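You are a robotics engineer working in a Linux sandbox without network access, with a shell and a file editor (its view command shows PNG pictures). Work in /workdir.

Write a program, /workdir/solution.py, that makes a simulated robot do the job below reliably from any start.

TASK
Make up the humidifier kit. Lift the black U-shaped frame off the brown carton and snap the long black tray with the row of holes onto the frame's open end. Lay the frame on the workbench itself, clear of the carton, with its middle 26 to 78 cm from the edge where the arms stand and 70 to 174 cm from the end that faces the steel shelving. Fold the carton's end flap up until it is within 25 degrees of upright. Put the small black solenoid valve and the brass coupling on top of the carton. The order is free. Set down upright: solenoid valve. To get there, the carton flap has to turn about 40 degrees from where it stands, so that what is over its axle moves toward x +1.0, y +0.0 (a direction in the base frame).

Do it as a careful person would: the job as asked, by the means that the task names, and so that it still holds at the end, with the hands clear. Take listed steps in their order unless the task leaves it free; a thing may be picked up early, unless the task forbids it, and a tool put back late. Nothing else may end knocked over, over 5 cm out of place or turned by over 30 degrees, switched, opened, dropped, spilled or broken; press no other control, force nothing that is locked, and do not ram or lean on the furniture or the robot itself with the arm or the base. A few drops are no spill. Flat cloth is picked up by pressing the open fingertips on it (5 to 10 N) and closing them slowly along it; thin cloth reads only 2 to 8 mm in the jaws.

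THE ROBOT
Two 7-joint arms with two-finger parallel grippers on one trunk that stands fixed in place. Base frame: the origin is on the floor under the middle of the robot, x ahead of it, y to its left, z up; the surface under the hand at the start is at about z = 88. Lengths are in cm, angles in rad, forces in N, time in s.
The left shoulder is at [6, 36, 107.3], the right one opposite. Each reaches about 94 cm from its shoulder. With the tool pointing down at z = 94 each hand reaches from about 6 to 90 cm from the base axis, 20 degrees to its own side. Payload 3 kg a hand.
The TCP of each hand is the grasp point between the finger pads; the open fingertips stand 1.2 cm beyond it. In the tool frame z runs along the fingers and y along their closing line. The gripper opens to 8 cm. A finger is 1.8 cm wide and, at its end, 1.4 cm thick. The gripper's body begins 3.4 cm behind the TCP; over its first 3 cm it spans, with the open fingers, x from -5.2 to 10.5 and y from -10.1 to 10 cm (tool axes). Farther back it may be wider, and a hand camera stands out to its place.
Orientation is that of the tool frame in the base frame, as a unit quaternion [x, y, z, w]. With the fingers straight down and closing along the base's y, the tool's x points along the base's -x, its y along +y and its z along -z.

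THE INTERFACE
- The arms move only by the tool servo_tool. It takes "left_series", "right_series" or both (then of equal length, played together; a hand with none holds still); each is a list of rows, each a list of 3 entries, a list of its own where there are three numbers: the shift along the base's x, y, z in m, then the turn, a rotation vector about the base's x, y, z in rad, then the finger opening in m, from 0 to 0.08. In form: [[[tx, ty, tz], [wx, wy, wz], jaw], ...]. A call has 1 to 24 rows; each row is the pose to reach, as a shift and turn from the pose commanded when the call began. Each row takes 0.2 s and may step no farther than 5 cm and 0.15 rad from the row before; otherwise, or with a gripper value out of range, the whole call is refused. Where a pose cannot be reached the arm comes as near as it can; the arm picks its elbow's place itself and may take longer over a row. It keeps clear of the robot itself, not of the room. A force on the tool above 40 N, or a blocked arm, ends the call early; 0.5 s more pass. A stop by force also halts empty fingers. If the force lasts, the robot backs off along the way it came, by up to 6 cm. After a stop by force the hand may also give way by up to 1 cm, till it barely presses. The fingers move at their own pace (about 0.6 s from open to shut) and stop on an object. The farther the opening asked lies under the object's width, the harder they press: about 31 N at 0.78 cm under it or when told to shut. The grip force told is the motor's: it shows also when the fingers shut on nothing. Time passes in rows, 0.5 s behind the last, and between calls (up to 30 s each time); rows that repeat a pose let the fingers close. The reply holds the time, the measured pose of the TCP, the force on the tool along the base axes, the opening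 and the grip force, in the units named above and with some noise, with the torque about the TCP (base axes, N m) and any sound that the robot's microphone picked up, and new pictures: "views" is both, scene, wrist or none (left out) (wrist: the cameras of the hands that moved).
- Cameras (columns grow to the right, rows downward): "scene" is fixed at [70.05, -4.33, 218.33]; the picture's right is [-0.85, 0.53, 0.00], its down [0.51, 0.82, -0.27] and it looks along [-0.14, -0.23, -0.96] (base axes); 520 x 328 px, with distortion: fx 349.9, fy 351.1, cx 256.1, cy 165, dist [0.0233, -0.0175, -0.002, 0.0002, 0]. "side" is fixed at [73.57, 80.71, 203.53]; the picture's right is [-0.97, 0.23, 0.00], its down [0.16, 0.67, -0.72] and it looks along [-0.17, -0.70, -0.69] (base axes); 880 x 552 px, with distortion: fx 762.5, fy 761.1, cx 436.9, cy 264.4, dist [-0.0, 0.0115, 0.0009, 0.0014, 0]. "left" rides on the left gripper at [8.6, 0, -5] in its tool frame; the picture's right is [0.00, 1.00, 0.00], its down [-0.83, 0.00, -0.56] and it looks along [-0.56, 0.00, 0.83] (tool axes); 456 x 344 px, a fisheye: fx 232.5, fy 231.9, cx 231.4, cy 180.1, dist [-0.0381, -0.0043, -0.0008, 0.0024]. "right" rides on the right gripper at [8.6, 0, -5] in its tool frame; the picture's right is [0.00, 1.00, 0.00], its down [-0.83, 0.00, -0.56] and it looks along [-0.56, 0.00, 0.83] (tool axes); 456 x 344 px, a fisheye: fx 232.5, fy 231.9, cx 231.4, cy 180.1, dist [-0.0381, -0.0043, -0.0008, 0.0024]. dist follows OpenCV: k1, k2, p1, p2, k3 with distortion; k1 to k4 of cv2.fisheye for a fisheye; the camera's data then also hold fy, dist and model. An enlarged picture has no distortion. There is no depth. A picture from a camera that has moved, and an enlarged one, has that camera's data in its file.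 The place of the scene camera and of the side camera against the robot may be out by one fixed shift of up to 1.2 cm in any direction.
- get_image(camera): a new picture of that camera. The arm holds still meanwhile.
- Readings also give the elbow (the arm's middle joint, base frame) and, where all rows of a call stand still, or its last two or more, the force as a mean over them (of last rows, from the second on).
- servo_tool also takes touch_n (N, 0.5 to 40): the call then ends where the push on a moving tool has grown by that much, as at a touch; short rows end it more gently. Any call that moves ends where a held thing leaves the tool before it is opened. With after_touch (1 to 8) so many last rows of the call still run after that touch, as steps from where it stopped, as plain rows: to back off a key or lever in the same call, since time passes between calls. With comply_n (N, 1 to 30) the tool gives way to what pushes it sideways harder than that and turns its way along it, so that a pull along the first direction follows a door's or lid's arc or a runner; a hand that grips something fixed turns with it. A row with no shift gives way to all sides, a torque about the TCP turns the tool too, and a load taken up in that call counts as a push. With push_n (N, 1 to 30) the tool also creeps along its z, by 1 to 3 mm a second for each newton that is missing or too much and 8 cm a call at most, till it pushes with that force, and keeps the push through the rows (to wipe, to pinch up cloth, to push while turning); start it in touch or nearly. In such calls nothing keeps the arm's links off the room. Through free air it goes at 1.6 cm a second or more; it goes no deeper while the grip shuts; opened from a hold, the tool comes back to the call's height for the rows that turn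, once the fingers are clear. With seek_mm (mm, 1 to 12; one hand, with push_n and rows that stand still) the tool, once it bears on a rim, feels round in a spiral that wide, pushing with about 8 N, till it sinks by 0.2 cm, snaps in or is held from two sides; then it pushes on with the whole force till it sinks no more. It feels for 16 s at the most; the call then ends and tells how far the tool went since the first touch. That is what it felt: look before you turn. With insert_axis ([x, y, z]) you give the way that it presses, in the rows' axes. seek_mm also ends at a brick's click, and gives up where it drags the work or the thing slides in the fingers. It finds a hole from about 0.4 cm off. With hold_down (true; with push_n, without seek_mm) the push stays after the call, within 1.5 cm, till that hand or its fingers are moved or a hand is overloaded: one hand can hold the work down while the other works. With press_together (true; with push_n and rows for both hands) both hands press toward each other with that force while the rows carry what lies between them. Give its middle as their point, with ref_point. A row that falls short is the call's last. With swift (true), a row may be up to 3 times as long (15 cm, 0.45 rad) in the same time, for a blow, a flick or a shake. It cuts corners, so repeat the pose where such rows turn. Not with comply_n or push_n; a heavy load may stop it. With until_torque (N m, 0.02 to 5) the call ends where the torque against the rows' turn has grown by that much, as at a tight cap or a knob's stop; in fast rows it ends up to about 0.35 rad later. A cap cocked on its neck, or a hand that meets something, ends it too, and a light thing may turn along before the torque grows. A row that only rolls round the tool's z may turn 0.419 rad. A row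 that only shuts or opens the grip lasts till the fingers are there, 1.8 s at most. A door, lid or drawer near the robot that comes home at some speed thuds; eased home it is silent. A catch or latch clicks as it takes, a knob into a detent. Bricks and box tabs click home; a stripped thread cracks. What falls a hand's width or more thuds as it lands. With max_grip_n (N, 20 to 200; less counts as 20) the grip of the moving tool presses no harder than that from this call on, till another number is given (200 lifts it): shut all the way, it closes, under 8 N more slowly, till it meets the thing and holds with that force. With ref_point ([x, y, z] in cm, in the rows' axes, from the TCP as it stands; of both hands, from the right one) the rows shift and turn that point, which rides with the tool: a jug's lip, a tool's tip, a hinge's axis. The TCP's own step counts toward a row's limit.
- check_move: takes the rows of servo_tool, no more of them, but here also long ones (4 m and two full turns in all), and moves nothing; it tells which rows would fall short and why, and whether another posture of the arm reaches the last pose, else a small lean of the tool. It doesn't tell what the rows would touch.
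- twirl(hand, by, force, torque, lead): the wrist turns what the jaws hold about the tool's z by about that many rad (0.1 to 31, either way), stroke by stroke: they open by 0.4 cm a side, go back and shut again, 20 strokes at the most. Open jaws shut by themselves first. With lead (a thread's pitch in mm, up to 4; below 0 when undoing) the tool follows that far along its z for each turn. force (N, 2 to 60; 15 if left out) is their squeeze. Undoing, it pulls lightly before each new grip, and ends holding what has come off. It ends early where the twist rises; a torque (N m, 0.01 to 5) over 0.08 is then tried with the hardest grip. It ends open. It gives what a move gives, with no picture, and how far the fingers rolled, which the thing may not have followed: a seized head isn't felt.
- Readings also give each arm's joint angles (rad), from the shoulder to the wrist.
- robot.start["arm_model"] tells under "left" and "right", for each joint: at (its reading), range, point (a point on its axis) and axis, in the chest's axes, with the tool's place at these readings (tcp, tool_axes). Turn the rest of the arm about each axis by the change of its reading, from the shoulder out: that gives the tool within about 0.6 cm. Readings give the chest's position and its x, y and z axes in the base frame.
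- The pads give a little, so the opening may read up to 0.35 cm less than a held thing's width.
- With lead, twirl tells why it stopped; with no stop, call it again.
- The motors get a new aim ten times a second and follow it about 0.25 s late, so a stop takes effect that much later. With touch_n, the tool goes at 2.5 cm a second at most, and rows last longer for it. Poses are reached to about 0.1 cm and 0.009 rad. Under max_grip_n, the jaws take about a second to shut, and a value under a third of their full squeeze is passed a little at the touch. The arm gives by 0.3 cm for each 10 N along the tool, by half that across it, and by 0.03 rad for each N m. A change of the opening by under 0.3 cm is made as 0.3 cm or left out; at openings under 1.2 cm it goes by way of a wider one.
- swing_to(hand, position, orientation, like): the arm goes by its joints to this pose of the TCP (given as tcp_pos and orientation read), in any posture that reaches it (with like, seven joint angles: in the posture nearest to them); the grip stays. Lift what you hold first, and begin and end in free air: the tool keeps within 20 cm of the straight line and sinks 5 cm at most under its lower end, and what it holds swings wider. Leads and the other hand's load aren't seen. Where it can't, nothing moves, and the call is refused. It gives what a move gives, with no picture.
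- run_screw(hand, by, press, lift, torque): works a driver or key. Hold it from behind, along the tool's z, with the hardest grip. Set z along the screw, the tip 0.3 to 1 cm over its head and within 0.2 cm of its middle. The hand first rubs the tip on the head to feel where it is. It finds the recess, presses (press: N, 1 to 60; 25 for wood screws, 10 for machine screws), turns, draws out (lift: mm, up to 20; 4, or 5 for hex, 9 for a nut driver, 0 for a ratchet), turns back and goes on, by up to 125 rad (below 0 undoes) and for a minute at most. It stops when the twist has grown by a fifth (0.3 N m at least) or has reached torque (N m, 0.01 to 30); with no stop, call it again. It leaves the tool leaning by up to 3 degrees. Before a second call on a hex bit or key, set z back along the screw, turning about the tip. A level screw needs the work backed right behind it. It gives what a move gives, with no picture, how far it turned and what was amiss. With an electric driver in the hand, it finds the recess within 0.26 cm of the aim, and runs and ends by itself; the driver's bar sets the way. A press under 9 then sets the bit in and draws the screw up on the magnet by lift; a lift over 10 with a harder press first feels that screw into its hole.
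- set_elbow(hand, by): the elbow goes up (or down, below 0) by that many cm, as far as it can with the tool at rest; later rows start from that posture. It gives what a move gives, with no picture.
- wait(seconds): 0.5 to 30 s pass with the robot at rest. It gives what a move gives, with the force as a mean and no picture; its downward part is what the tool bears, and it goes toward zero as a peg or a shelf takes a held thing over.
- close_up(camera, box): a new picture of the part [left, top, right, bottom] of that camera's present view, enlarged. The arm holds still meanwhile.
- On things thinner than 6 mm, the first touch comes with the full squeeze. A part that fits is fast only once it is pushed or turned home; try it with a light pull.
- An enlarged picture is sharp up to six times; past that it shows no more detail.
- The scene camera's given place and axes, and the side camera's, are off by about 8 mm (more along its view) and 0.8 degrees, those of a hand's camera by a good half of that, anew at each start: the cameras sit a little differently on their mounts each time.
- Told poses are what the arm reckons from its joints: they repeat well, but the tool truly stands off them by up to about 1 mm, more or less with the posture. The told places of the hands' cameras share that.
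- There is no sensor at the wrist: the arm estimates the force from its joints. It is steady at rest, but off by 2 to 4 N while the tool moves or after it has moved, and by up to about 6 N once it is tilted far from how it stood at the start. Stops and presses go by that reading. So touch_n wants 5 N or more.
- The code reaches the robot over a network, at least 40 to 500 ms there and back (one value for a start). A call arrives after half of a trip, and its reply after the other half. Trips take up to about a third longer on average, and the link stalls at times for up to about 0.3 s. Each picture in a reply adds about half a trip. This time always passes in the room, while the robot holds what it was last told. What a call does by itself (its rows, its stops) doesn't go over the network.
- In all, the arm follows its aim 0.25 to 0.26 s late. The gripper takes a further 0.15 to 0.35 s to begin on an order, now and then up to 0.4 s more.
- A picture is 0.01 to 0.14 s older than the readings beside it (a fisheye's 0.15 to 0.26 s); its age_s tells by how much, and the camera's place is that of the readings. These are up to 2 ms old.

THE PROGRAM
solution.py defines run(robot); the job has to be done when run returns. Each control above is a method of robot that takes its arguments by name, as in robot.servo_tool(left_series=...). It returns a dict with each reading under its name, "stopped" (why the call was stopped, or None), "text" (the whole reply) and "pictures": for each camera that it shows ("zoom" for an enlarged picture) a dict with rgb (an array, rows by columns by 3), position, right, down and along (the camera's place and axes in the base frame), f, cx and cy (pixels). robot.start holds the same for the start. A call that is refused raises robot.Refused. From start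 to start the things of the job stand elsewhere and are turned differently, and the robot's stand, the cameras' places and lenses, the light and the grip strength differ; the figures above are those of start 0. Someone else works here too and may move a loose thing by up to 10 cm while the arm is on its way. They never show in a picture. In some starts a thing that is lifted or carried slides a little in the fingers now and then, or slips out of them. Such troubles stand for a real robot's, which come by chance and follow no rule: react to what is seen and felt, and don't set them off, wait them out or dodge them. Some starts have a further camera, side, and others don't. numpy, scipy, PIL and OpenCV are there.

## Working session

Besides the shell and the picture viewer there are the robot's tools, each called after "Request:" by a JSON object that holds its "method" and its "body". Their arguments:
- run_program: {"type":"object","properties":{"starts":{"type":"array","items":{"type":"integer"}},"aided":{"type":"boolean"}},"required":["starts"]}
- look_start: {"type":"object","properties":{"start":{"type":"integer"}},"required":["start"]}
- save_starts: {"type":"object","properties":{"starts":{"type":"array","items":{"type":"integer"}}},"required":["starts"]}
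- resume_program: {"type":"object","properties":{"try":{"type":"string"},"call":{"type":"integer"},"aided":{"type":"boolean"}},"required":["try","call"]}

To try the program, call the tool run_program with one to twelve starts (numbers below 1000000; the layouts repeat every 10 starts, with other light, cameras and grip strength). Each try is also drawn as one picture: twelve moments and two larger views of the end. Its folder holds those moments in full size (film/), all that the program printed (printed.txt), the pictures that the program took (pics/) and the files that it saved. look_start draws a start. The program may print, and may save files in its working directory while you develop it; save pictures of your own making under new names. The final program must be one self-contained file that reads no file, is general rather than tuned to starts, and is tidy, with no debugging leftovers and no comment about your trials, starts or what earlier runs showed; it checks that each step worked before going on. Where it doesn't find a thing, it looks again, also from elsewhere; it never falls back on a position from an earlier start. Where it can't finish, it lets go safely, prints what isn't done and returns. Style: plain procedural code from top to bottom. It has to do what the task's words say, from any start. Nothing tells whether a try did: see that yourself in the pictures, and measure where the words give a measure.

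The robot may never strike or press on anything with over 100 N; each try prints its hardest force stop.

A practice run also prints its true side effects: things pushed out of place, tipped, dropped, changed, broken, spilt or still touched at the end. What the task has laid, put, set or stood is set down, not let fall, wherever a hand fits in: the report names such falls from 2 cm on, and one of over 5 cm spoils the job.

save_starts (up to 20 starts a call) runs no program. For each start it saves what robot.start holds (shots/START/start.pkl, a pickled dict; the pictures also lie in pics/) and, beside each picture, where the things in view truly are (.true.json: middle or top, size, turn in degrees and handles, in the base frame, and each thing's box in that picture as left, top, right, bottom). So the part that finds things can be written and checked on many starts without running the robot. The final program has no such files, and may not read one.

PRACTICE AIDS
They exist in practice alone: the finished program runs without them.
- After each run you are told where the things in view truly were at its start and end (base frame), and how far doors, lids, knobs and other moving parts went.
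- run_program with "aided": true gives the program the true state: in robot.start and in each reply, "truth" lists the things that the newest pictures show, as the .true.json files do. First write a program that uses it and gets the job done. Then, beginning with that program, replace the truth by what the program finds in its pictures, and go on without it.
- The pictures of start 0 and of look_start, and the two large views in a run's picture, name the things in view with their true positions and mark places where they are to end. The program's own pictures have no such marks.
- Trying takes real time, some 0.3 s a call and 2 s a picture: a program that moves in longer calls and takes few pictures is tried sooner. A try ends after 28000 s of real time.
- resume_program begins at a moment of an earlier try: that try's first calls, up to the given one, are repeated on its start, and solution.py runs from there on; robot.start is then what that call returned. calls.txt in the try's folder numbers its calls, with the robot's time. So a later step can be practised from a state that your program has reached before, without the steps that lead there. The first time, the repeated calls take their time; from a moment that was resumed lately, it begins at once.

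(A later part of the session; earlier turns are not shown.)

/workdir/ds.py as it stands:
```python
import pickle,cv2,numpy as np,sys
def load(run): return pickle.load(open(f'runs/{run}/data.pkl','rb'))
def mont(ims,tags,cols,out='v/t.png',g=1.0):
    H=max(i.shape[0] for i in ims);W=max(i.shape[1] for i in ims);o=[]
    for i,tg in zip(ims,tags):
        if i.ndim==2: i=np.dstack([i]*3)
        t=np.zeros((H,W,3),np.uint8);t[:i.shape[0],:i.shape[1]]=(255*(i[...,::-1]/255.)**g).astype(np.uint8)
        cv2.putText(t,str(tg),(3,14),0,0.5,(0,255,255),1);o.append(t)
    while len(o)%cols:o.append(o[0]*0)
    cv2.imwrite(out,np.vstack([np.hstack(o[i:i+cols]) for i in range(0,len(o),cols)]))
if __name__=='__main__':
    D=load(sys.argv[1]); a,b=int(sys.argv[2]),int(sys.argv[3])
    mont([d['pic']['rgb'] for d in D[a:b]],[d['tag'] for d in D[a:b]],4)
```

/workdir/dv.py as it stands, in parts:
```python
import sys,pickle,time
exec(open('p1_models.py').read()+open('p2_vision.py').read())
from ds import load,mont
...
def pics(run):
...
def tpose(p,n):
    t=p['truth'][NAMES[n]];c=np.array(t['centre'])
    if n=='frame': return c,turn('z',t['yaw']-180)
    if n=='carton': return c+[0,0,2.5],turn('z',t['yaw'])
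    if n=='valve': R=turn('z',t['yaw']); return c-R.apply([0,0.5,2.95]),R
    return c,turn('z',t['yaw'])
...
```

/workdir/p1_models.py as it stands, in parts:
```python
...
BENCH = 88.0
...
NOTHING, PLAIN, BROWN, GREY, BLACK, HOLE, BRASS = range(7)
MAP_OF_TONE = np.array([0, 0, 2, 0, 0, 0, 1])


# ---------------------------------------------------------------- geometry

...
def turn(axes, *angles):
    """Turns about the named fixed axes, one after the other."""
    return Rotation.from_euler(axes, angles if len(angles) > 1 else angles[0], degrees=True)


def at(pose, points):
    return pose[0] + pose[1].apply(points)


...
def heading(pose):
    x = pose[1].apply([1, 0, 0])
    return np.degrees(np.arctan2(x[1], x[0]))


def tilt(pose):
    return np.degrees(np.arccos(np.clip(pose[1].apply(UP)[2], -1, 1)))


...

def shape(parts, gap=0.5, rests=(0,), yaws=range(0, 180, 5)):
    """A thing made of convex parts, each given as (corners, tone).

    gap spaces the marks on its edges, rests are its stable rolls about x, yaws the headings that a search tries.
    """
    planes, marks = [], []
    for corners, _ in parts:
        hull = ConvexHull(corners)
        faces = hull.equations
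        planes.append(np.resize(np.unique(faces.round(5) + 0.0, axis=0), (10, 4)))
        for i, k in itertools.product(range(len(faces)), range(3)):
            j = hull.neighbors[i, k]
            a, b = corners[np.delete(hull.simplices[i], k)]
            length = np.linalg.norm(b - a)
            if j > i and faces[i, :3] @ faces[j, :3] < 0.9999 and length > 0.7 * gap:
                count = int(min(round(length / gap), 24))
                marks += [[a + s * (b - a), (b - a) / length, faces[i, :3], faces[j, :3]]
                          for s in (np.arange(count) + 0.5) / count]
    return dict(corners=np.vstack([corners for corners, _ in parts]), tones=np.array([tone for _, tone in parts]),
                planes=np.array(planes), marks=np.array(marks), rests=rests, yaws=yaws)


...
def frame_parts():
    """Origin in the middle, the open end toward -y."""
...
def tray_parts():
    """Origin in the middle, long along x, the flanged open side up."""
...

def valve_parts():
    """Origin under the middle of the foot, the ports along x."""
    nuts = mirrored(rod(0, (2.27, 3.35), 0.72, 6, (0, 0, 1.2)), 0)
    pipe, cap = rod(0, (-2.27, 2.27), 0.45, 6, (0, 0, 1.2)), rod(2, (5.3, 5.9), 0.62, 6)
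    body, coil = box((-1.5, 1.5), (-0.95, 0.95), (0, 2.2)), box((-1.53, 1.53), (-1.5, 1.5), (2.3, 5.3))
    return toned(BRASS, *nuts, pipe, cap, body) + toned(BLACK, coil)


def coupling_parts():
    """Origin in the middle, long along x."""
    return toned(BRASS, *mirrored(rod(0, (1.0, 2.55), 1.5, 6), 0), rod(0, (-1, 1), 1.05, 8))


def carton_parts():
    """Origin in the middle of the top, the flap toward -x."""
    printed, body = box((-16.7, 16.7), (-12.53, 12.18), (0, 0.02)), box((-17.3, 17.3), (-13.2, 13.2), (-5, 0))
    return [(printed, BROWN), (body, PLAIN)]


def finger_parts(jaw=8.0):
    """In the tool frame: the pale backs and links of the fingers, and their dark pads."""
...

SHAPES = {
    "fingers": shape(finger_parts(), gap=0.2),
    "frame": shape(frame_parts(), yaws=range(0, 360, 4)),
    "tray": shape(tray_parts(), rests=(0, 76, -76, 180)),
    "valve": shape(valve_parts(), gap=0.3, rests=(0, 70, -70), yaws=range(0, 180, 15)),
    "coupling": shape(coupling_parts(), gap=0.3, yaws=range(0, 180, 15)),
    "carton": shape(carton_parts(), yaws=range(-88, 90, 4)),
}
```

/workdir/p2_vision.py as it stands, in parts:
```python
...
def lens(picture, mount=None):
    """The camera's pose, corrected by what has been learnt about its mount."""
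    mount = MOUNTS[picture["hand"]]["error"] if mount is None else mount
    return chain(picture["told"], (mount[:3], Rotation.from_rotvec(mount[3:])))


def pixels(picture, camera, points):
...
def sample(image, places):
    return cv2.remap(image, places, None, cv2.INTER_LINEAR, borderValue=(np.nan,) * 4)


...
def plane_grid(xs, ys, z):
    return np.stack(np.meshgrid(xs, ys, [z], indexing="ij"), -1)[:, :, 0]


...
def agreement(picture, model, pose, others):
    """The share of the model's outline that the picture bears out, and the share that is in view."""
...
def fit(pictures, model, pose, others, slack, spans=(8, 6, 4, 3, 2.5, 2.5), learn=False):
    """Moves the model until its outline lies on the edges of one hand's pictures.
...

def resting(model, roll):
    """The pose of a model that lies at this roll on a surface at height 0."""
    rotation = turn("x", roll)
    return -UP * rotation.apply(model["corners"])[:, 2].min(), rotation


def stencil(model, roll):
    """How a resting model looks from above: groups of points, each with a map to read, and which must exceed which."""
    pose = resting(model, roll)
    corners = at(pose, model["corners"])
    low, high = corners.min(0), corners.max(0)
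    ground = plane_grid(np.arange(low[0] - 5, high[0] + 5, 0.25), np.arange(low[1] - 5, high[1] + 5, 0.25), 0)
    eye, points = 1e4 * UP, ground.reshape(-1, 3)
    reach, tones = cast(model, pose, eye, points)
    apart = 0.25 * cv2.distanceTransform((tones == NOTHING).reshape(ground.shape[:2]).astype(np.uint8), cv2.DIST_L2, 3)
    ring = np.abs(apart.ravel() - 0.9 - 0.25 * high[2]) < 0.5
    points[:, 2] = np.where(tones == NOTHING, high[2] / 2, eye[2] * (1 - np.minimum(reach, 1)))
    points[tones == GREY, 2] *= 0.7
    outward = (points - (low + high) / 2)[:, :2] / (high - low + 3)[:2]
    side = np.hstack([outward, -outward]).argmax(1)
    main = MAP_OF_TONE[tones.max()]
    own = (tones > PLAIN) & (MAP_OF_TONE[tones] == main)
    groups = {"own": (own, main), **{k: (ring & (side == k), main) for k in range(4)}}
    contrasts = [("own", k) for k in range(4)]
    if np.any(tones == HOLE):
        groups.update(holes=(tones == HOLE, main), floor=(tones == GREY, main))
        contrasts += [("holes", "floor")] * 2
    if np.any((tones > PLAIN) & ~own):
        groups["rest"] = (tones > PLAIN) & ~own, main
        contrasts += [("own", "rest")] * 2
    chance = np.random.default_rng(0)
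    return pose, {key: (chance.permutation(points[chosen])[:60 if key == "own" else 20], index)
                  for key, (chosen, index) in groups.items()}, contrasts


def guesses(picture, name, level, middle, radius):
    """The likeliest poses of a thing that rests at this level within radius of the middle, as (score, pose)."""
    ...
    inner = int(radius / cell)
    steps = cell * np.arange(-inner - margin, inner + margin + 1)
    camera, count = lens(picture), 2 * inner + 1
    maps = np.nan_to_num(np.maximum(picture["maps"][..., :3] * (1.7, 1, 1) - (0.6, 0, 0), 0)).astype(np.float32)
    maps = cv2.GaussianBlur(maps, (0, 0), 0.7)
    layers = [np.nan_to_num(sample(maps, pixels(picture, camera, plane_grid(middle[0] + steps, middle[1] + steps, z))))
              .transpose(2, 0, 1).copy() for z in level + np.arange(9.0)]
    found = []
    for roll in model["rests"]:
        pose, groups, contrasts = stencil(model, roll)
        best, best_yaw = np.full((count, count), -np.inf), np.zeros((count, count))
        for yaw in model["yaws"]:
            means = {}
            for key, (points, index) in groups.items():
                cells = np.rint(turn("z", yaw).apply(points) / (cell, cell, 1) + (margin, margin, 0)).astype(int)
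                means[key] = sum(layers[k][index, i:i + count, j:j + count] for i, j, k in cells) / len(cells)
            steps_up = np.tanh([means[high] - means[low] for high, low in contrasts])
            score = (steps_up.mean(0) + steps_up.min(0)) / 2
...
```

View /workdir/v/t.png

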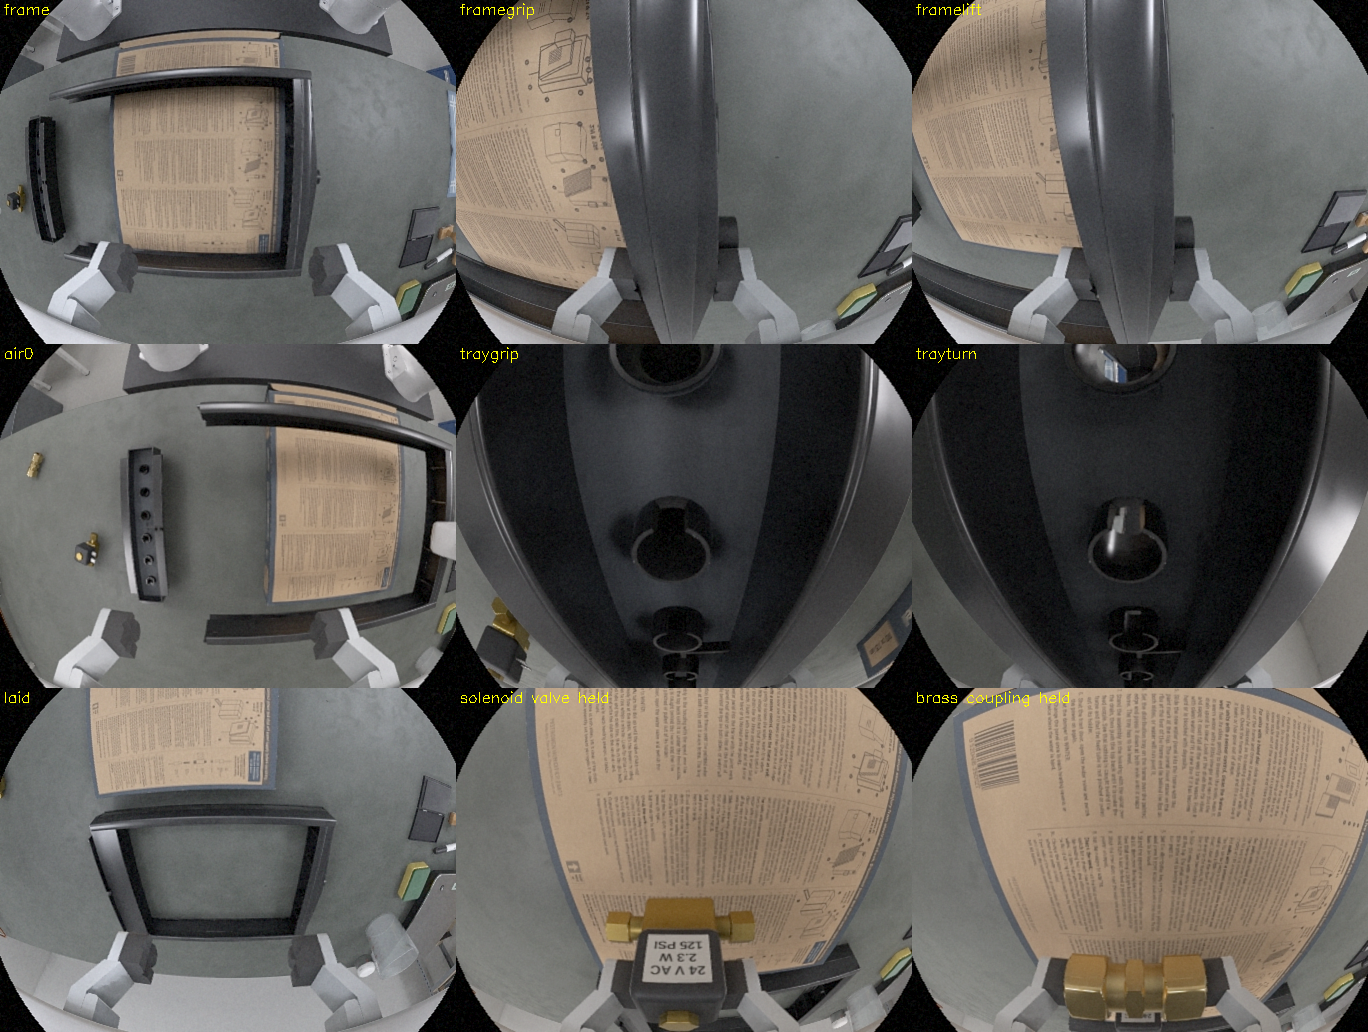

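```bash
cd /workdir && cat > t15.py <<'E'
from dv import *
def straight_edges(picture, xs, ys):
    logs=np.log(cv2.GaussianBlur(picture['rgb'].astype(np.float32),(0,0),0.8)+10)
    logs[np.isnan(picture['maps'][...,0])]=np.nan
    v=sample(logs,pixels(picture,lens(picture),plane_grid(xs,ys,BENCH)))
    if len(ys)>len(xs): v=v.transpose(1,0,2)
    step=np.abs(v[4:]-v[:-4]).max(2)
    return step,v
ims=[];tags=[]
for r in ['011_start0','011_start11','011_start12','011_start13','011_start15']:
    P=pics(r);c=tpose(P['carton'],'carton')[0]
    xs=np.arange(10,50,.4);ys=np.arange(-70,-20,1.)
    s,v=straight_edges(P['survey_r'],xs,ys);q=np.nanpercentile(s,25,axis=1);a=xs[2:-2]
    print(r,'near',c[0]-20.1,[(round(a[i],1),round(float(q[i]),2)) for i in range(1,len(q)-1) if q[i]>=q[i-1] and q[i]>q[i+1] and q[i]>.04])
    ims.append(cv2.resize(np.nan_to_num(np.exp(v)).clip(0,255).astype(np.uint8),(300,400)));tags.append(r)
    xs=c[0]-20.1+np.arange(3,48,1.);ys=np.arange(40,125,.4)
    s,v=straight_edges(P['survey_l2'],xs,ys);q=np.nanpercentile(s,25,axis=1);a=ys[2:-2]
    print(r,'end',c[1]+89,[(round(a[i],1),round(float(q[i]),2)) for i in range(1,len(q)-1) if q[i]>=q[i-1] and q[i]>q[i+1] and q[i]>.04])
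    ims.append(cv2.resize(np.nan_to_num(np.exp(v)).clip(0,255).astype(np.uint8),(250,400)));tags.append(r)
ims+= [P['survey_r']['rgb'][:,78:378],P['survey_l2']['rgb'][:,150:450]];tags+=['r','l']
mont(ims,tags,4,g=.7)
E
python3 t15.py 2>&1 | grep -v -i warn | sed 's/np.float64//g'
```

```text
  return fnb._ureduce(a,
011_start0 near 30.0 [((29.6), 0.07), ((30.4), 0.07)]
011_start0 end 87.0 [((56.8), 0.09), ((58.0), 0.07), ((58.8), 0.07), ((60.0), 0.08), ((60.8), 0.06), ((62.0), 0.07), ((63.6), 0.04), ((65.2), 0.06), ((66.8), 0.06), ((68.0), 0.06), ((79.6), 0.07), ((82.4), 0.17), ((83.6), 0.23), ((84.4), 0.21), ((86.8), 0.13), ((88.0), 0.1), ((92.0), 0.08), ((93.2), 0.08), ((94.4), 0.1), ((95.2), 0.09), ((101.6), 0.04), ((103.6), 0.1), ((105.6), 0.12), ((107.6), 0.1)]
011_start11 near 25.0 [((24.8), 0.12)]
011_start11 end 87.0 [((57.2), 0.06), ((58.4), 0.05), ((60.8), 0.04), ((62.4), 0.08), ((64.4), 0.07), ((66.8), 0.06), ((68.0), 0.05), ((79.2), 0.08), ((83.6), 0.24), ((86.4), 0.2), ((91.2), 0.08), ((92.4), 0.05), ((94.4), 0.07), ((102.0), 0.08), ((103.6), 0.09), ((106.4), 0.08)]
011_start12 near 25.0 [((24.4), 0.1), ((36.4), 0.04)]
011_start12 end 87.0 [((57.2), 0.05), ((58.4), 0.04), ((60.0), 0.06), ((60.8), 0.05), ((62.4), 0.07), ((63.6), 0.06), ((65.2), 0.07), ((66.4), 0.05), ((68.0), 0.04), ((79.6), 0.06), ((80.4), 0.06), ((82.4), 0.16), ((83.6), 0.25), ((86.8), 0.33), ((92.4), 0.08), ((93.6), 0.08), ((94.4), 0.08), ((104.0), 0.1), ((104.8), 0.09), ((106.4), 0.07), ((107.2), 0.07), ((109.2), 0.05), ((118.0), 0.04), ((119.2), 0.05)]
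011_start13 near 25.0 [((24.8), 0.1)]
011_start13 end 87.0 [((56.8), 0.06), ((57.6), 0.07), ((59.2), 0.06), ((61.6), 0.08), ((62.8), 0.05), ((65.2), 0.04), ((66.4), 0.06), ((67.2), 0.06), ((68.0), 0.06), ((79.2), 0.07), ((83.2), 0.16), ((84.4), 0.24), ((86.8), 0.19), ((89.2), 0.04), ((91.6), 0.06), ((92.8), 0.06), ((94.0), 0.05), ((95.2), 0.07), ((96.4), 0.05), ((102.4), 0.07), ((104.0), 0.09), ((104.8), 0.09), ((106.0), 0.06), ((106.8), 0.06), ((107.6), 0.04), ((108.8), 0.04), ((119.6), 0.05)]
011_start15 near 25.0 [((24.8), 0.13)]
011_start15 end 97.0 [((66.8), 0.05), ((68.0), 0.07), ((69.6), 0.07), ((72.4), 0.07), ((75.2), 0.09), ((77.2), 0.05), ((78.4), 0.04), ((90.0), 0.07), ((92.4), 0.16), ((93.6), 0.18), ((94.8), 0.17), ((96.4), 0.22), ((98.0), 0.16), ((100.4), 0.05), ((108.4), 0.06), ((110.0), 0.05), ((118.4), 0.04), ((119.2), 0.04), ((120.0), 0.04), ((121.2), 0.04), ((122.0), 0.04)]
```

View /workdir/v/t.png

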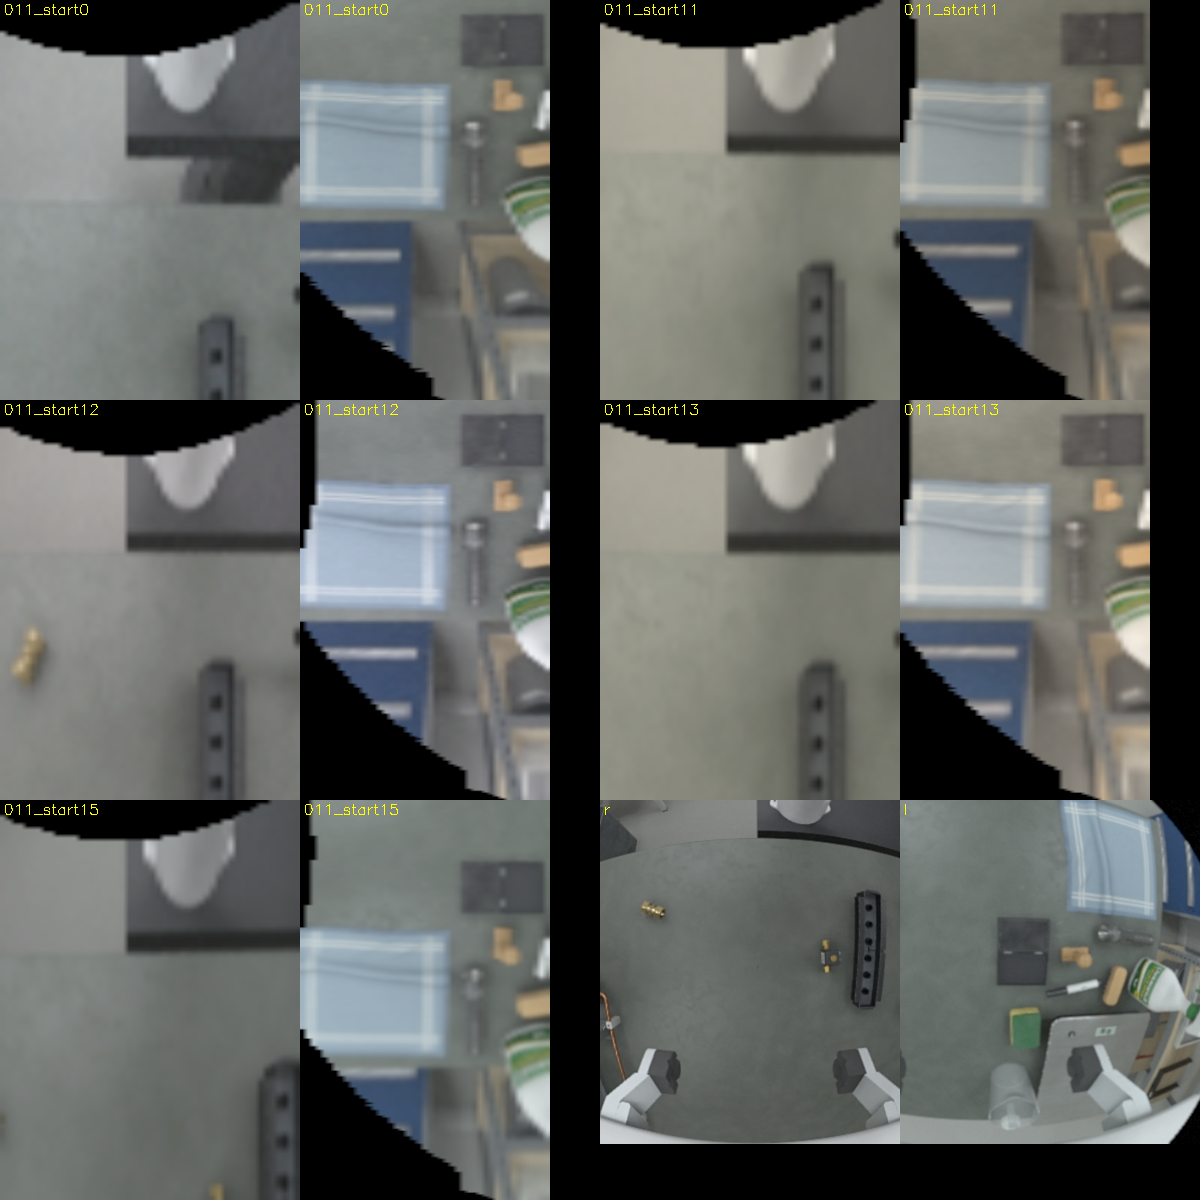

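```bash
cd /workdir && cp p1_models.py p1_old.py && cp p2_vision.py p2_old.py && python3 - <<'E'
s=open('p1_models.py').read()
s=s.replace('''def shape(parts, gap=0.5, rests=(0,), yaws=range(0, 180, 5)):
    """A thing made of convex parts, each given as (corners, tone).

    gap spaces the marks on its edges, rests are its stable rolls about x, yaws the headings that a search tries.
    """''','''def shape(parts, gap=0.5, rests=((0, 0),), yaws=range(0, 180, 5)):
    """A thing made of convex parts, each given as (corners, tone).

    gap spaces the marks on its edges, rests are its stable turns about x and y, yaws the headings that a search tries.
    """''')
s=s.replace('''def valve_parts():''','''def kit_parts():
    return frame_parts() + [(at(TRAY_SEAT, corners), min(tone, BLACK)) for corners, tone in tray_parts()]


def valve_parts():''')
s=s.replace('''MAP_OF_TONE = np.array([0, 0, 2, 0, 0, 0, 1])
''','''MAP_OF_TONE = np.array([0, 0, 2, 0, 0, 0, 1])
CARTON_SIZE = np.array([34.6, 26.4, 5.0])
TRAY_SEAT = np.array([0.0, -17.5, 0.0]), Rotation.from_euler("x", 90, degrees=True)
''')
s=s[:s.index('SHAPES = {')]+'''SHAPES = {
    "fingers": shape(finger_parts(), gap=0.2),
    "frame": shape(frame_parts(), yaws=range(0, 360, 4)),
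    "tray": shape(tray_parts(), rests=((0, 0), (76, 0), (-76, 0), (180, 0))),
    "kit": shape(kit_parts(), rests=((-1.1, 0),), yaws=range(0, 360, 4)),
    "valve": shape(valve_parts(), gap=0.3, rests=((0, 0), (70, 0), (-70, 0), (0, 62), (0, -62)), yaws=range(0, 180, 15)),
    "coupling": shape(coupling_parts(), gap=0.3, rests=((0, 0), (0, 90)), yaws=range(0, 180, 15)),
    "carton": shape(carton_parts(), yaws=range(-88, 90, 4)),
}
'''
open('p1_models.py','w').write(s)
s=open('p2_vision.py').read()
s=s.replace('''def resting(model, roll):
    """The pose of a model that lies at this roll on a surface at height 0."""
    rotation = turn("x", roll)''','''def resting(model, rest):
    """The pose of a model that lies at these turns about x and y on a surface at height 0."""
    rotation = turn("xy", *rest)''')
s=s.replace("def stencil(model, roll):","def stencil(model, rest):").replace("pose = resting(model, roll)","pose = resting(model, rest)")
s=s.replace('''    for roll in model["rests"]:
        pose, groups, contrasts = stencil(model, roll)''','''    for rest in model["rests"]:
        pose, groups, contrasts = stencil(model, rest)''')
s=s.replace('''    points[tones == GREY, 2] *= 0.7
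''','''    chance = np.random.default_rng(0)
    points[tones == GREY, 2] *= chance.uniform(0.3, 1, np.sum(tones == GREY))
''').replace('''    chance = np.random.default_rng(0)
    return pose, {key''','''    return pose, {key''')
open('p2_vision.py','w').write(s)
E
cat > t16.py <<'E'
from dv import *
for r in ['011_start0','011_start11','011_start12','011_start13','011_start15']:
    P=pics(r)
    for n,t,lev,rad in(('frame','survey_l',93,30),('frame','frame',93,13),('frame','carton',93,13),('tray','survey_r',88,25),('tray','tray0',88,13),('tray','tray90',88,13)):
        p=P[t]
        T=tpose(p,n);t0=time.time();G=guesses(p,n,lev,T[0]+2,rad);t1=time.time()-t0
        o=[]
        for sc,g in G[:2]+[x for x in G if tilt(x[1])<5][:(n=='tray')]:
            f=fit([p],SHAPES[n],g,{},(2,2,.1,.5,.5,10),spans=(10,7,5,4,3,2));a=agreement(p,SHAPES[n],f,{})
            o.append(f"[{np.linalg.norm(g[0]-T[0]):.1f}/{(heading(g)-heading(T)+90)%180-90:.0f}] {np.linalg.norm(f[0]-T[0]):.1f}/{tilt(f):.0f}/{(heading(f)-heading(T)+90)%180-90:.0f}:{sc:.2f},{a[0]:.2f}")
        print(r[9:],n,t,round(t1,1),round(time.time()-t0,1),' '.join(o))
E
python3 t16.py
```

```text
0 frame survey_l 0.1 0.2 [0.6/0] 0.4/0/-0:0.77,0.78 [11.2/0] 11.5/0/0:0.57,0.39
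0 frame frame 0.1 0.2 [0.4/0] 0.2/0/-0:0.76,0.86 [5.9/-88] 5.8/0/-86:0.68,0.42
0 frame carton 0.1 0.2 [2.7/0] 3.1/2/-1:0.58,0.43 [5.3/-84] 4.5/1/-87:0.56,0.16
0 tray survey_r 0.2 0.4 [1.0/-5] 0.6/76/-0:0.74,0.55 [1.0/0] 0.6/76/-0:0.72,0.55 [0.4/0] 0.3/0/-0:0.61,0.93
0 tray tray0 0.2 0.4 [0.9/-5] 0.6/76/-0:0.76,0.38 [0.9/0] 0.6/76/-0:0.73,0.38 [0.3/-10] 0.1/0/-8:0.50,0.27
0 tray tray90 0.2 0.4 [0.9/-5] 0.9/76/-0:0.80,0.43 [1.7/5] 1.5/76/6:0.79,0.19 [0.3/-5] 0.1/0/-0:0.60,0.93
11 frame survey_l 0.1 0.2 [0.4/0] 0.3/0/-0:0.76,0.76 [25.0/-4] 25.9/0/-1:0.65,0.54
11 frame frame 0.1 0.2 [0.4/0] 0.2/0/-0:0.71,0.84 [5.6/-88] 5.2/0/-89:0.61,0.36
11 frame carton 0.1 0.2 [4.5/-88] 4.4/0/90:0.60,0.29 [2.3/0] 2.0/0/-1:0.59,0.32
11 tray survey_r 0.3 0.4 [1.5/5] 0.8/76/0:0.73,0.72 [1.5/-5] 0.8/76/0:0.72,0.72 [0.4/0] 0.3/0/-0:0.60,0.91
11 tray tray0 0.2 0.3 [0.9/-5] 0.6/76/-1:0.74,0.24 [2.0/0] 0.9/76/-1:0.71,0.33 [0.3/-5] 0.2/0/-0:0.53,0.63
11 tray tray90 0.2 0.3 [0.9/-5] 0.9/76/-0:0.80,0.45 [1.5/0] 0.9/76/-0:0.79,0.45 [0.3/-10] 0.2/0/-0:0.59,0.90
12 frame survey_l 0.1 0.2 [0.3/0] 0.2/0/-0:0.75,0.81 [5.1/-88] 4.9/0/-90:0.69,0.37
12 frame frame 0.1 0.2 [5.6/-88] 5.2/0/-89:0.66,0.36 [9.4/-80] 9.6/0/-82:0.62,0.22
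12 frame carton 0.1 0.2 [3.1/0] 3.0/1/-1:0.67,0.45 [6.9/88] 4.0/1/-90:0.62,0.52
12 tray survey_r 0.2 0.4 [1.5/0] 0.8/76/0:0.71,0.59 [1.2/5] 0.7/76/5:0.70,0.30 [0.6/0] 0.2/0/-0:0.58,0.89
12 tray tray0 0.2 0.3 [0.9/-5] 0.6/76/-0:0.74,0.34 [1.7/-5] 1.0/76/0:0.73,0.29 [0.3/-5] 0.1/0/-0:0.50,0.66
12 tray tray90 0.2 0.4 [0.9/-5] 0.9/76/0:0.81,0.32 [1.7/5] 0.8/76/0:0.76,0.32 [0.3/-10] 0.1/0/-1:0.61,0.84
13 frame survey_l 0.1 0.2 [0.4/0] 0.2/0/-0:0.77,0.73 [11.6/-76] 11.6/0/-81:0.63,0.27
13 frame frame 0.1 0.1 [0.4/-0] 0.1/0/0:0.72,0.81 [9.8/-80] 9.8/0/-84:0.62,0.27
13 frame carton 0.1 0.1 [3.1/0] 2.8/2/-1:0.58,0.43 [6.0/-84] 4.2/1/-90:0.52,0.39
13 tray survey_r 0.2 0.4 [0.9/-5] 0.9/76/0:0.75,0.55 [1.0/0] 0.9/76/-0:0.74,0.55 [0.3/0] 0.1/0/-0:0.57,0.93
13 tray tray0 0.2 0.3 [1.2/-5] 1.0/76/-1:0.72,0.41 [2.0/0] 1.0/76/-1:0.69,0.40 [0.3/-5] 0.1/0/-0:0.49,0.66
13 tray tray90 0.2 0.3 [0.9/-5] 0.9/76/0:0.72,0.49 [1.5/0] 0.8/76/0:0.71,0.49 [1.6/-5] 0.9/0/-5:0.56,0.43
15 frame survey_l 0.1 0.2 [1.6/0] 0.4/0/-0:0.87,0.77 [5.6/-88] 5.7/0/90:0.72,0.43
15 frame frame 0.1 0.1 [0.6/0] 0.3/0/-0:0.73,0.85 [5.6/-88] 5.8/0/90:0.65,0.45
15 frame carton 0.1 0.1 [2.7/0] 1.7/1/-0:0.54,0.47 [5.8/-88] 4.6/0/-90:0.51,0.40Traceback (most recent call last):
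  File "/workdir/t16.py", line 6, in <module>
    T=tpose(p,n);t0=time.time();G=guesses(p,n,lev,T[0]+2,rad);t1=time.time()-t0
  File "/workdir/dv.py", line 20, in tpose
    t=p['truth'][NAMES[n]];c=np.array(t['centre'])
      ~~~~~~~~~~^^^^^^^^^^
KeyError: 'clean distribution tray'
```

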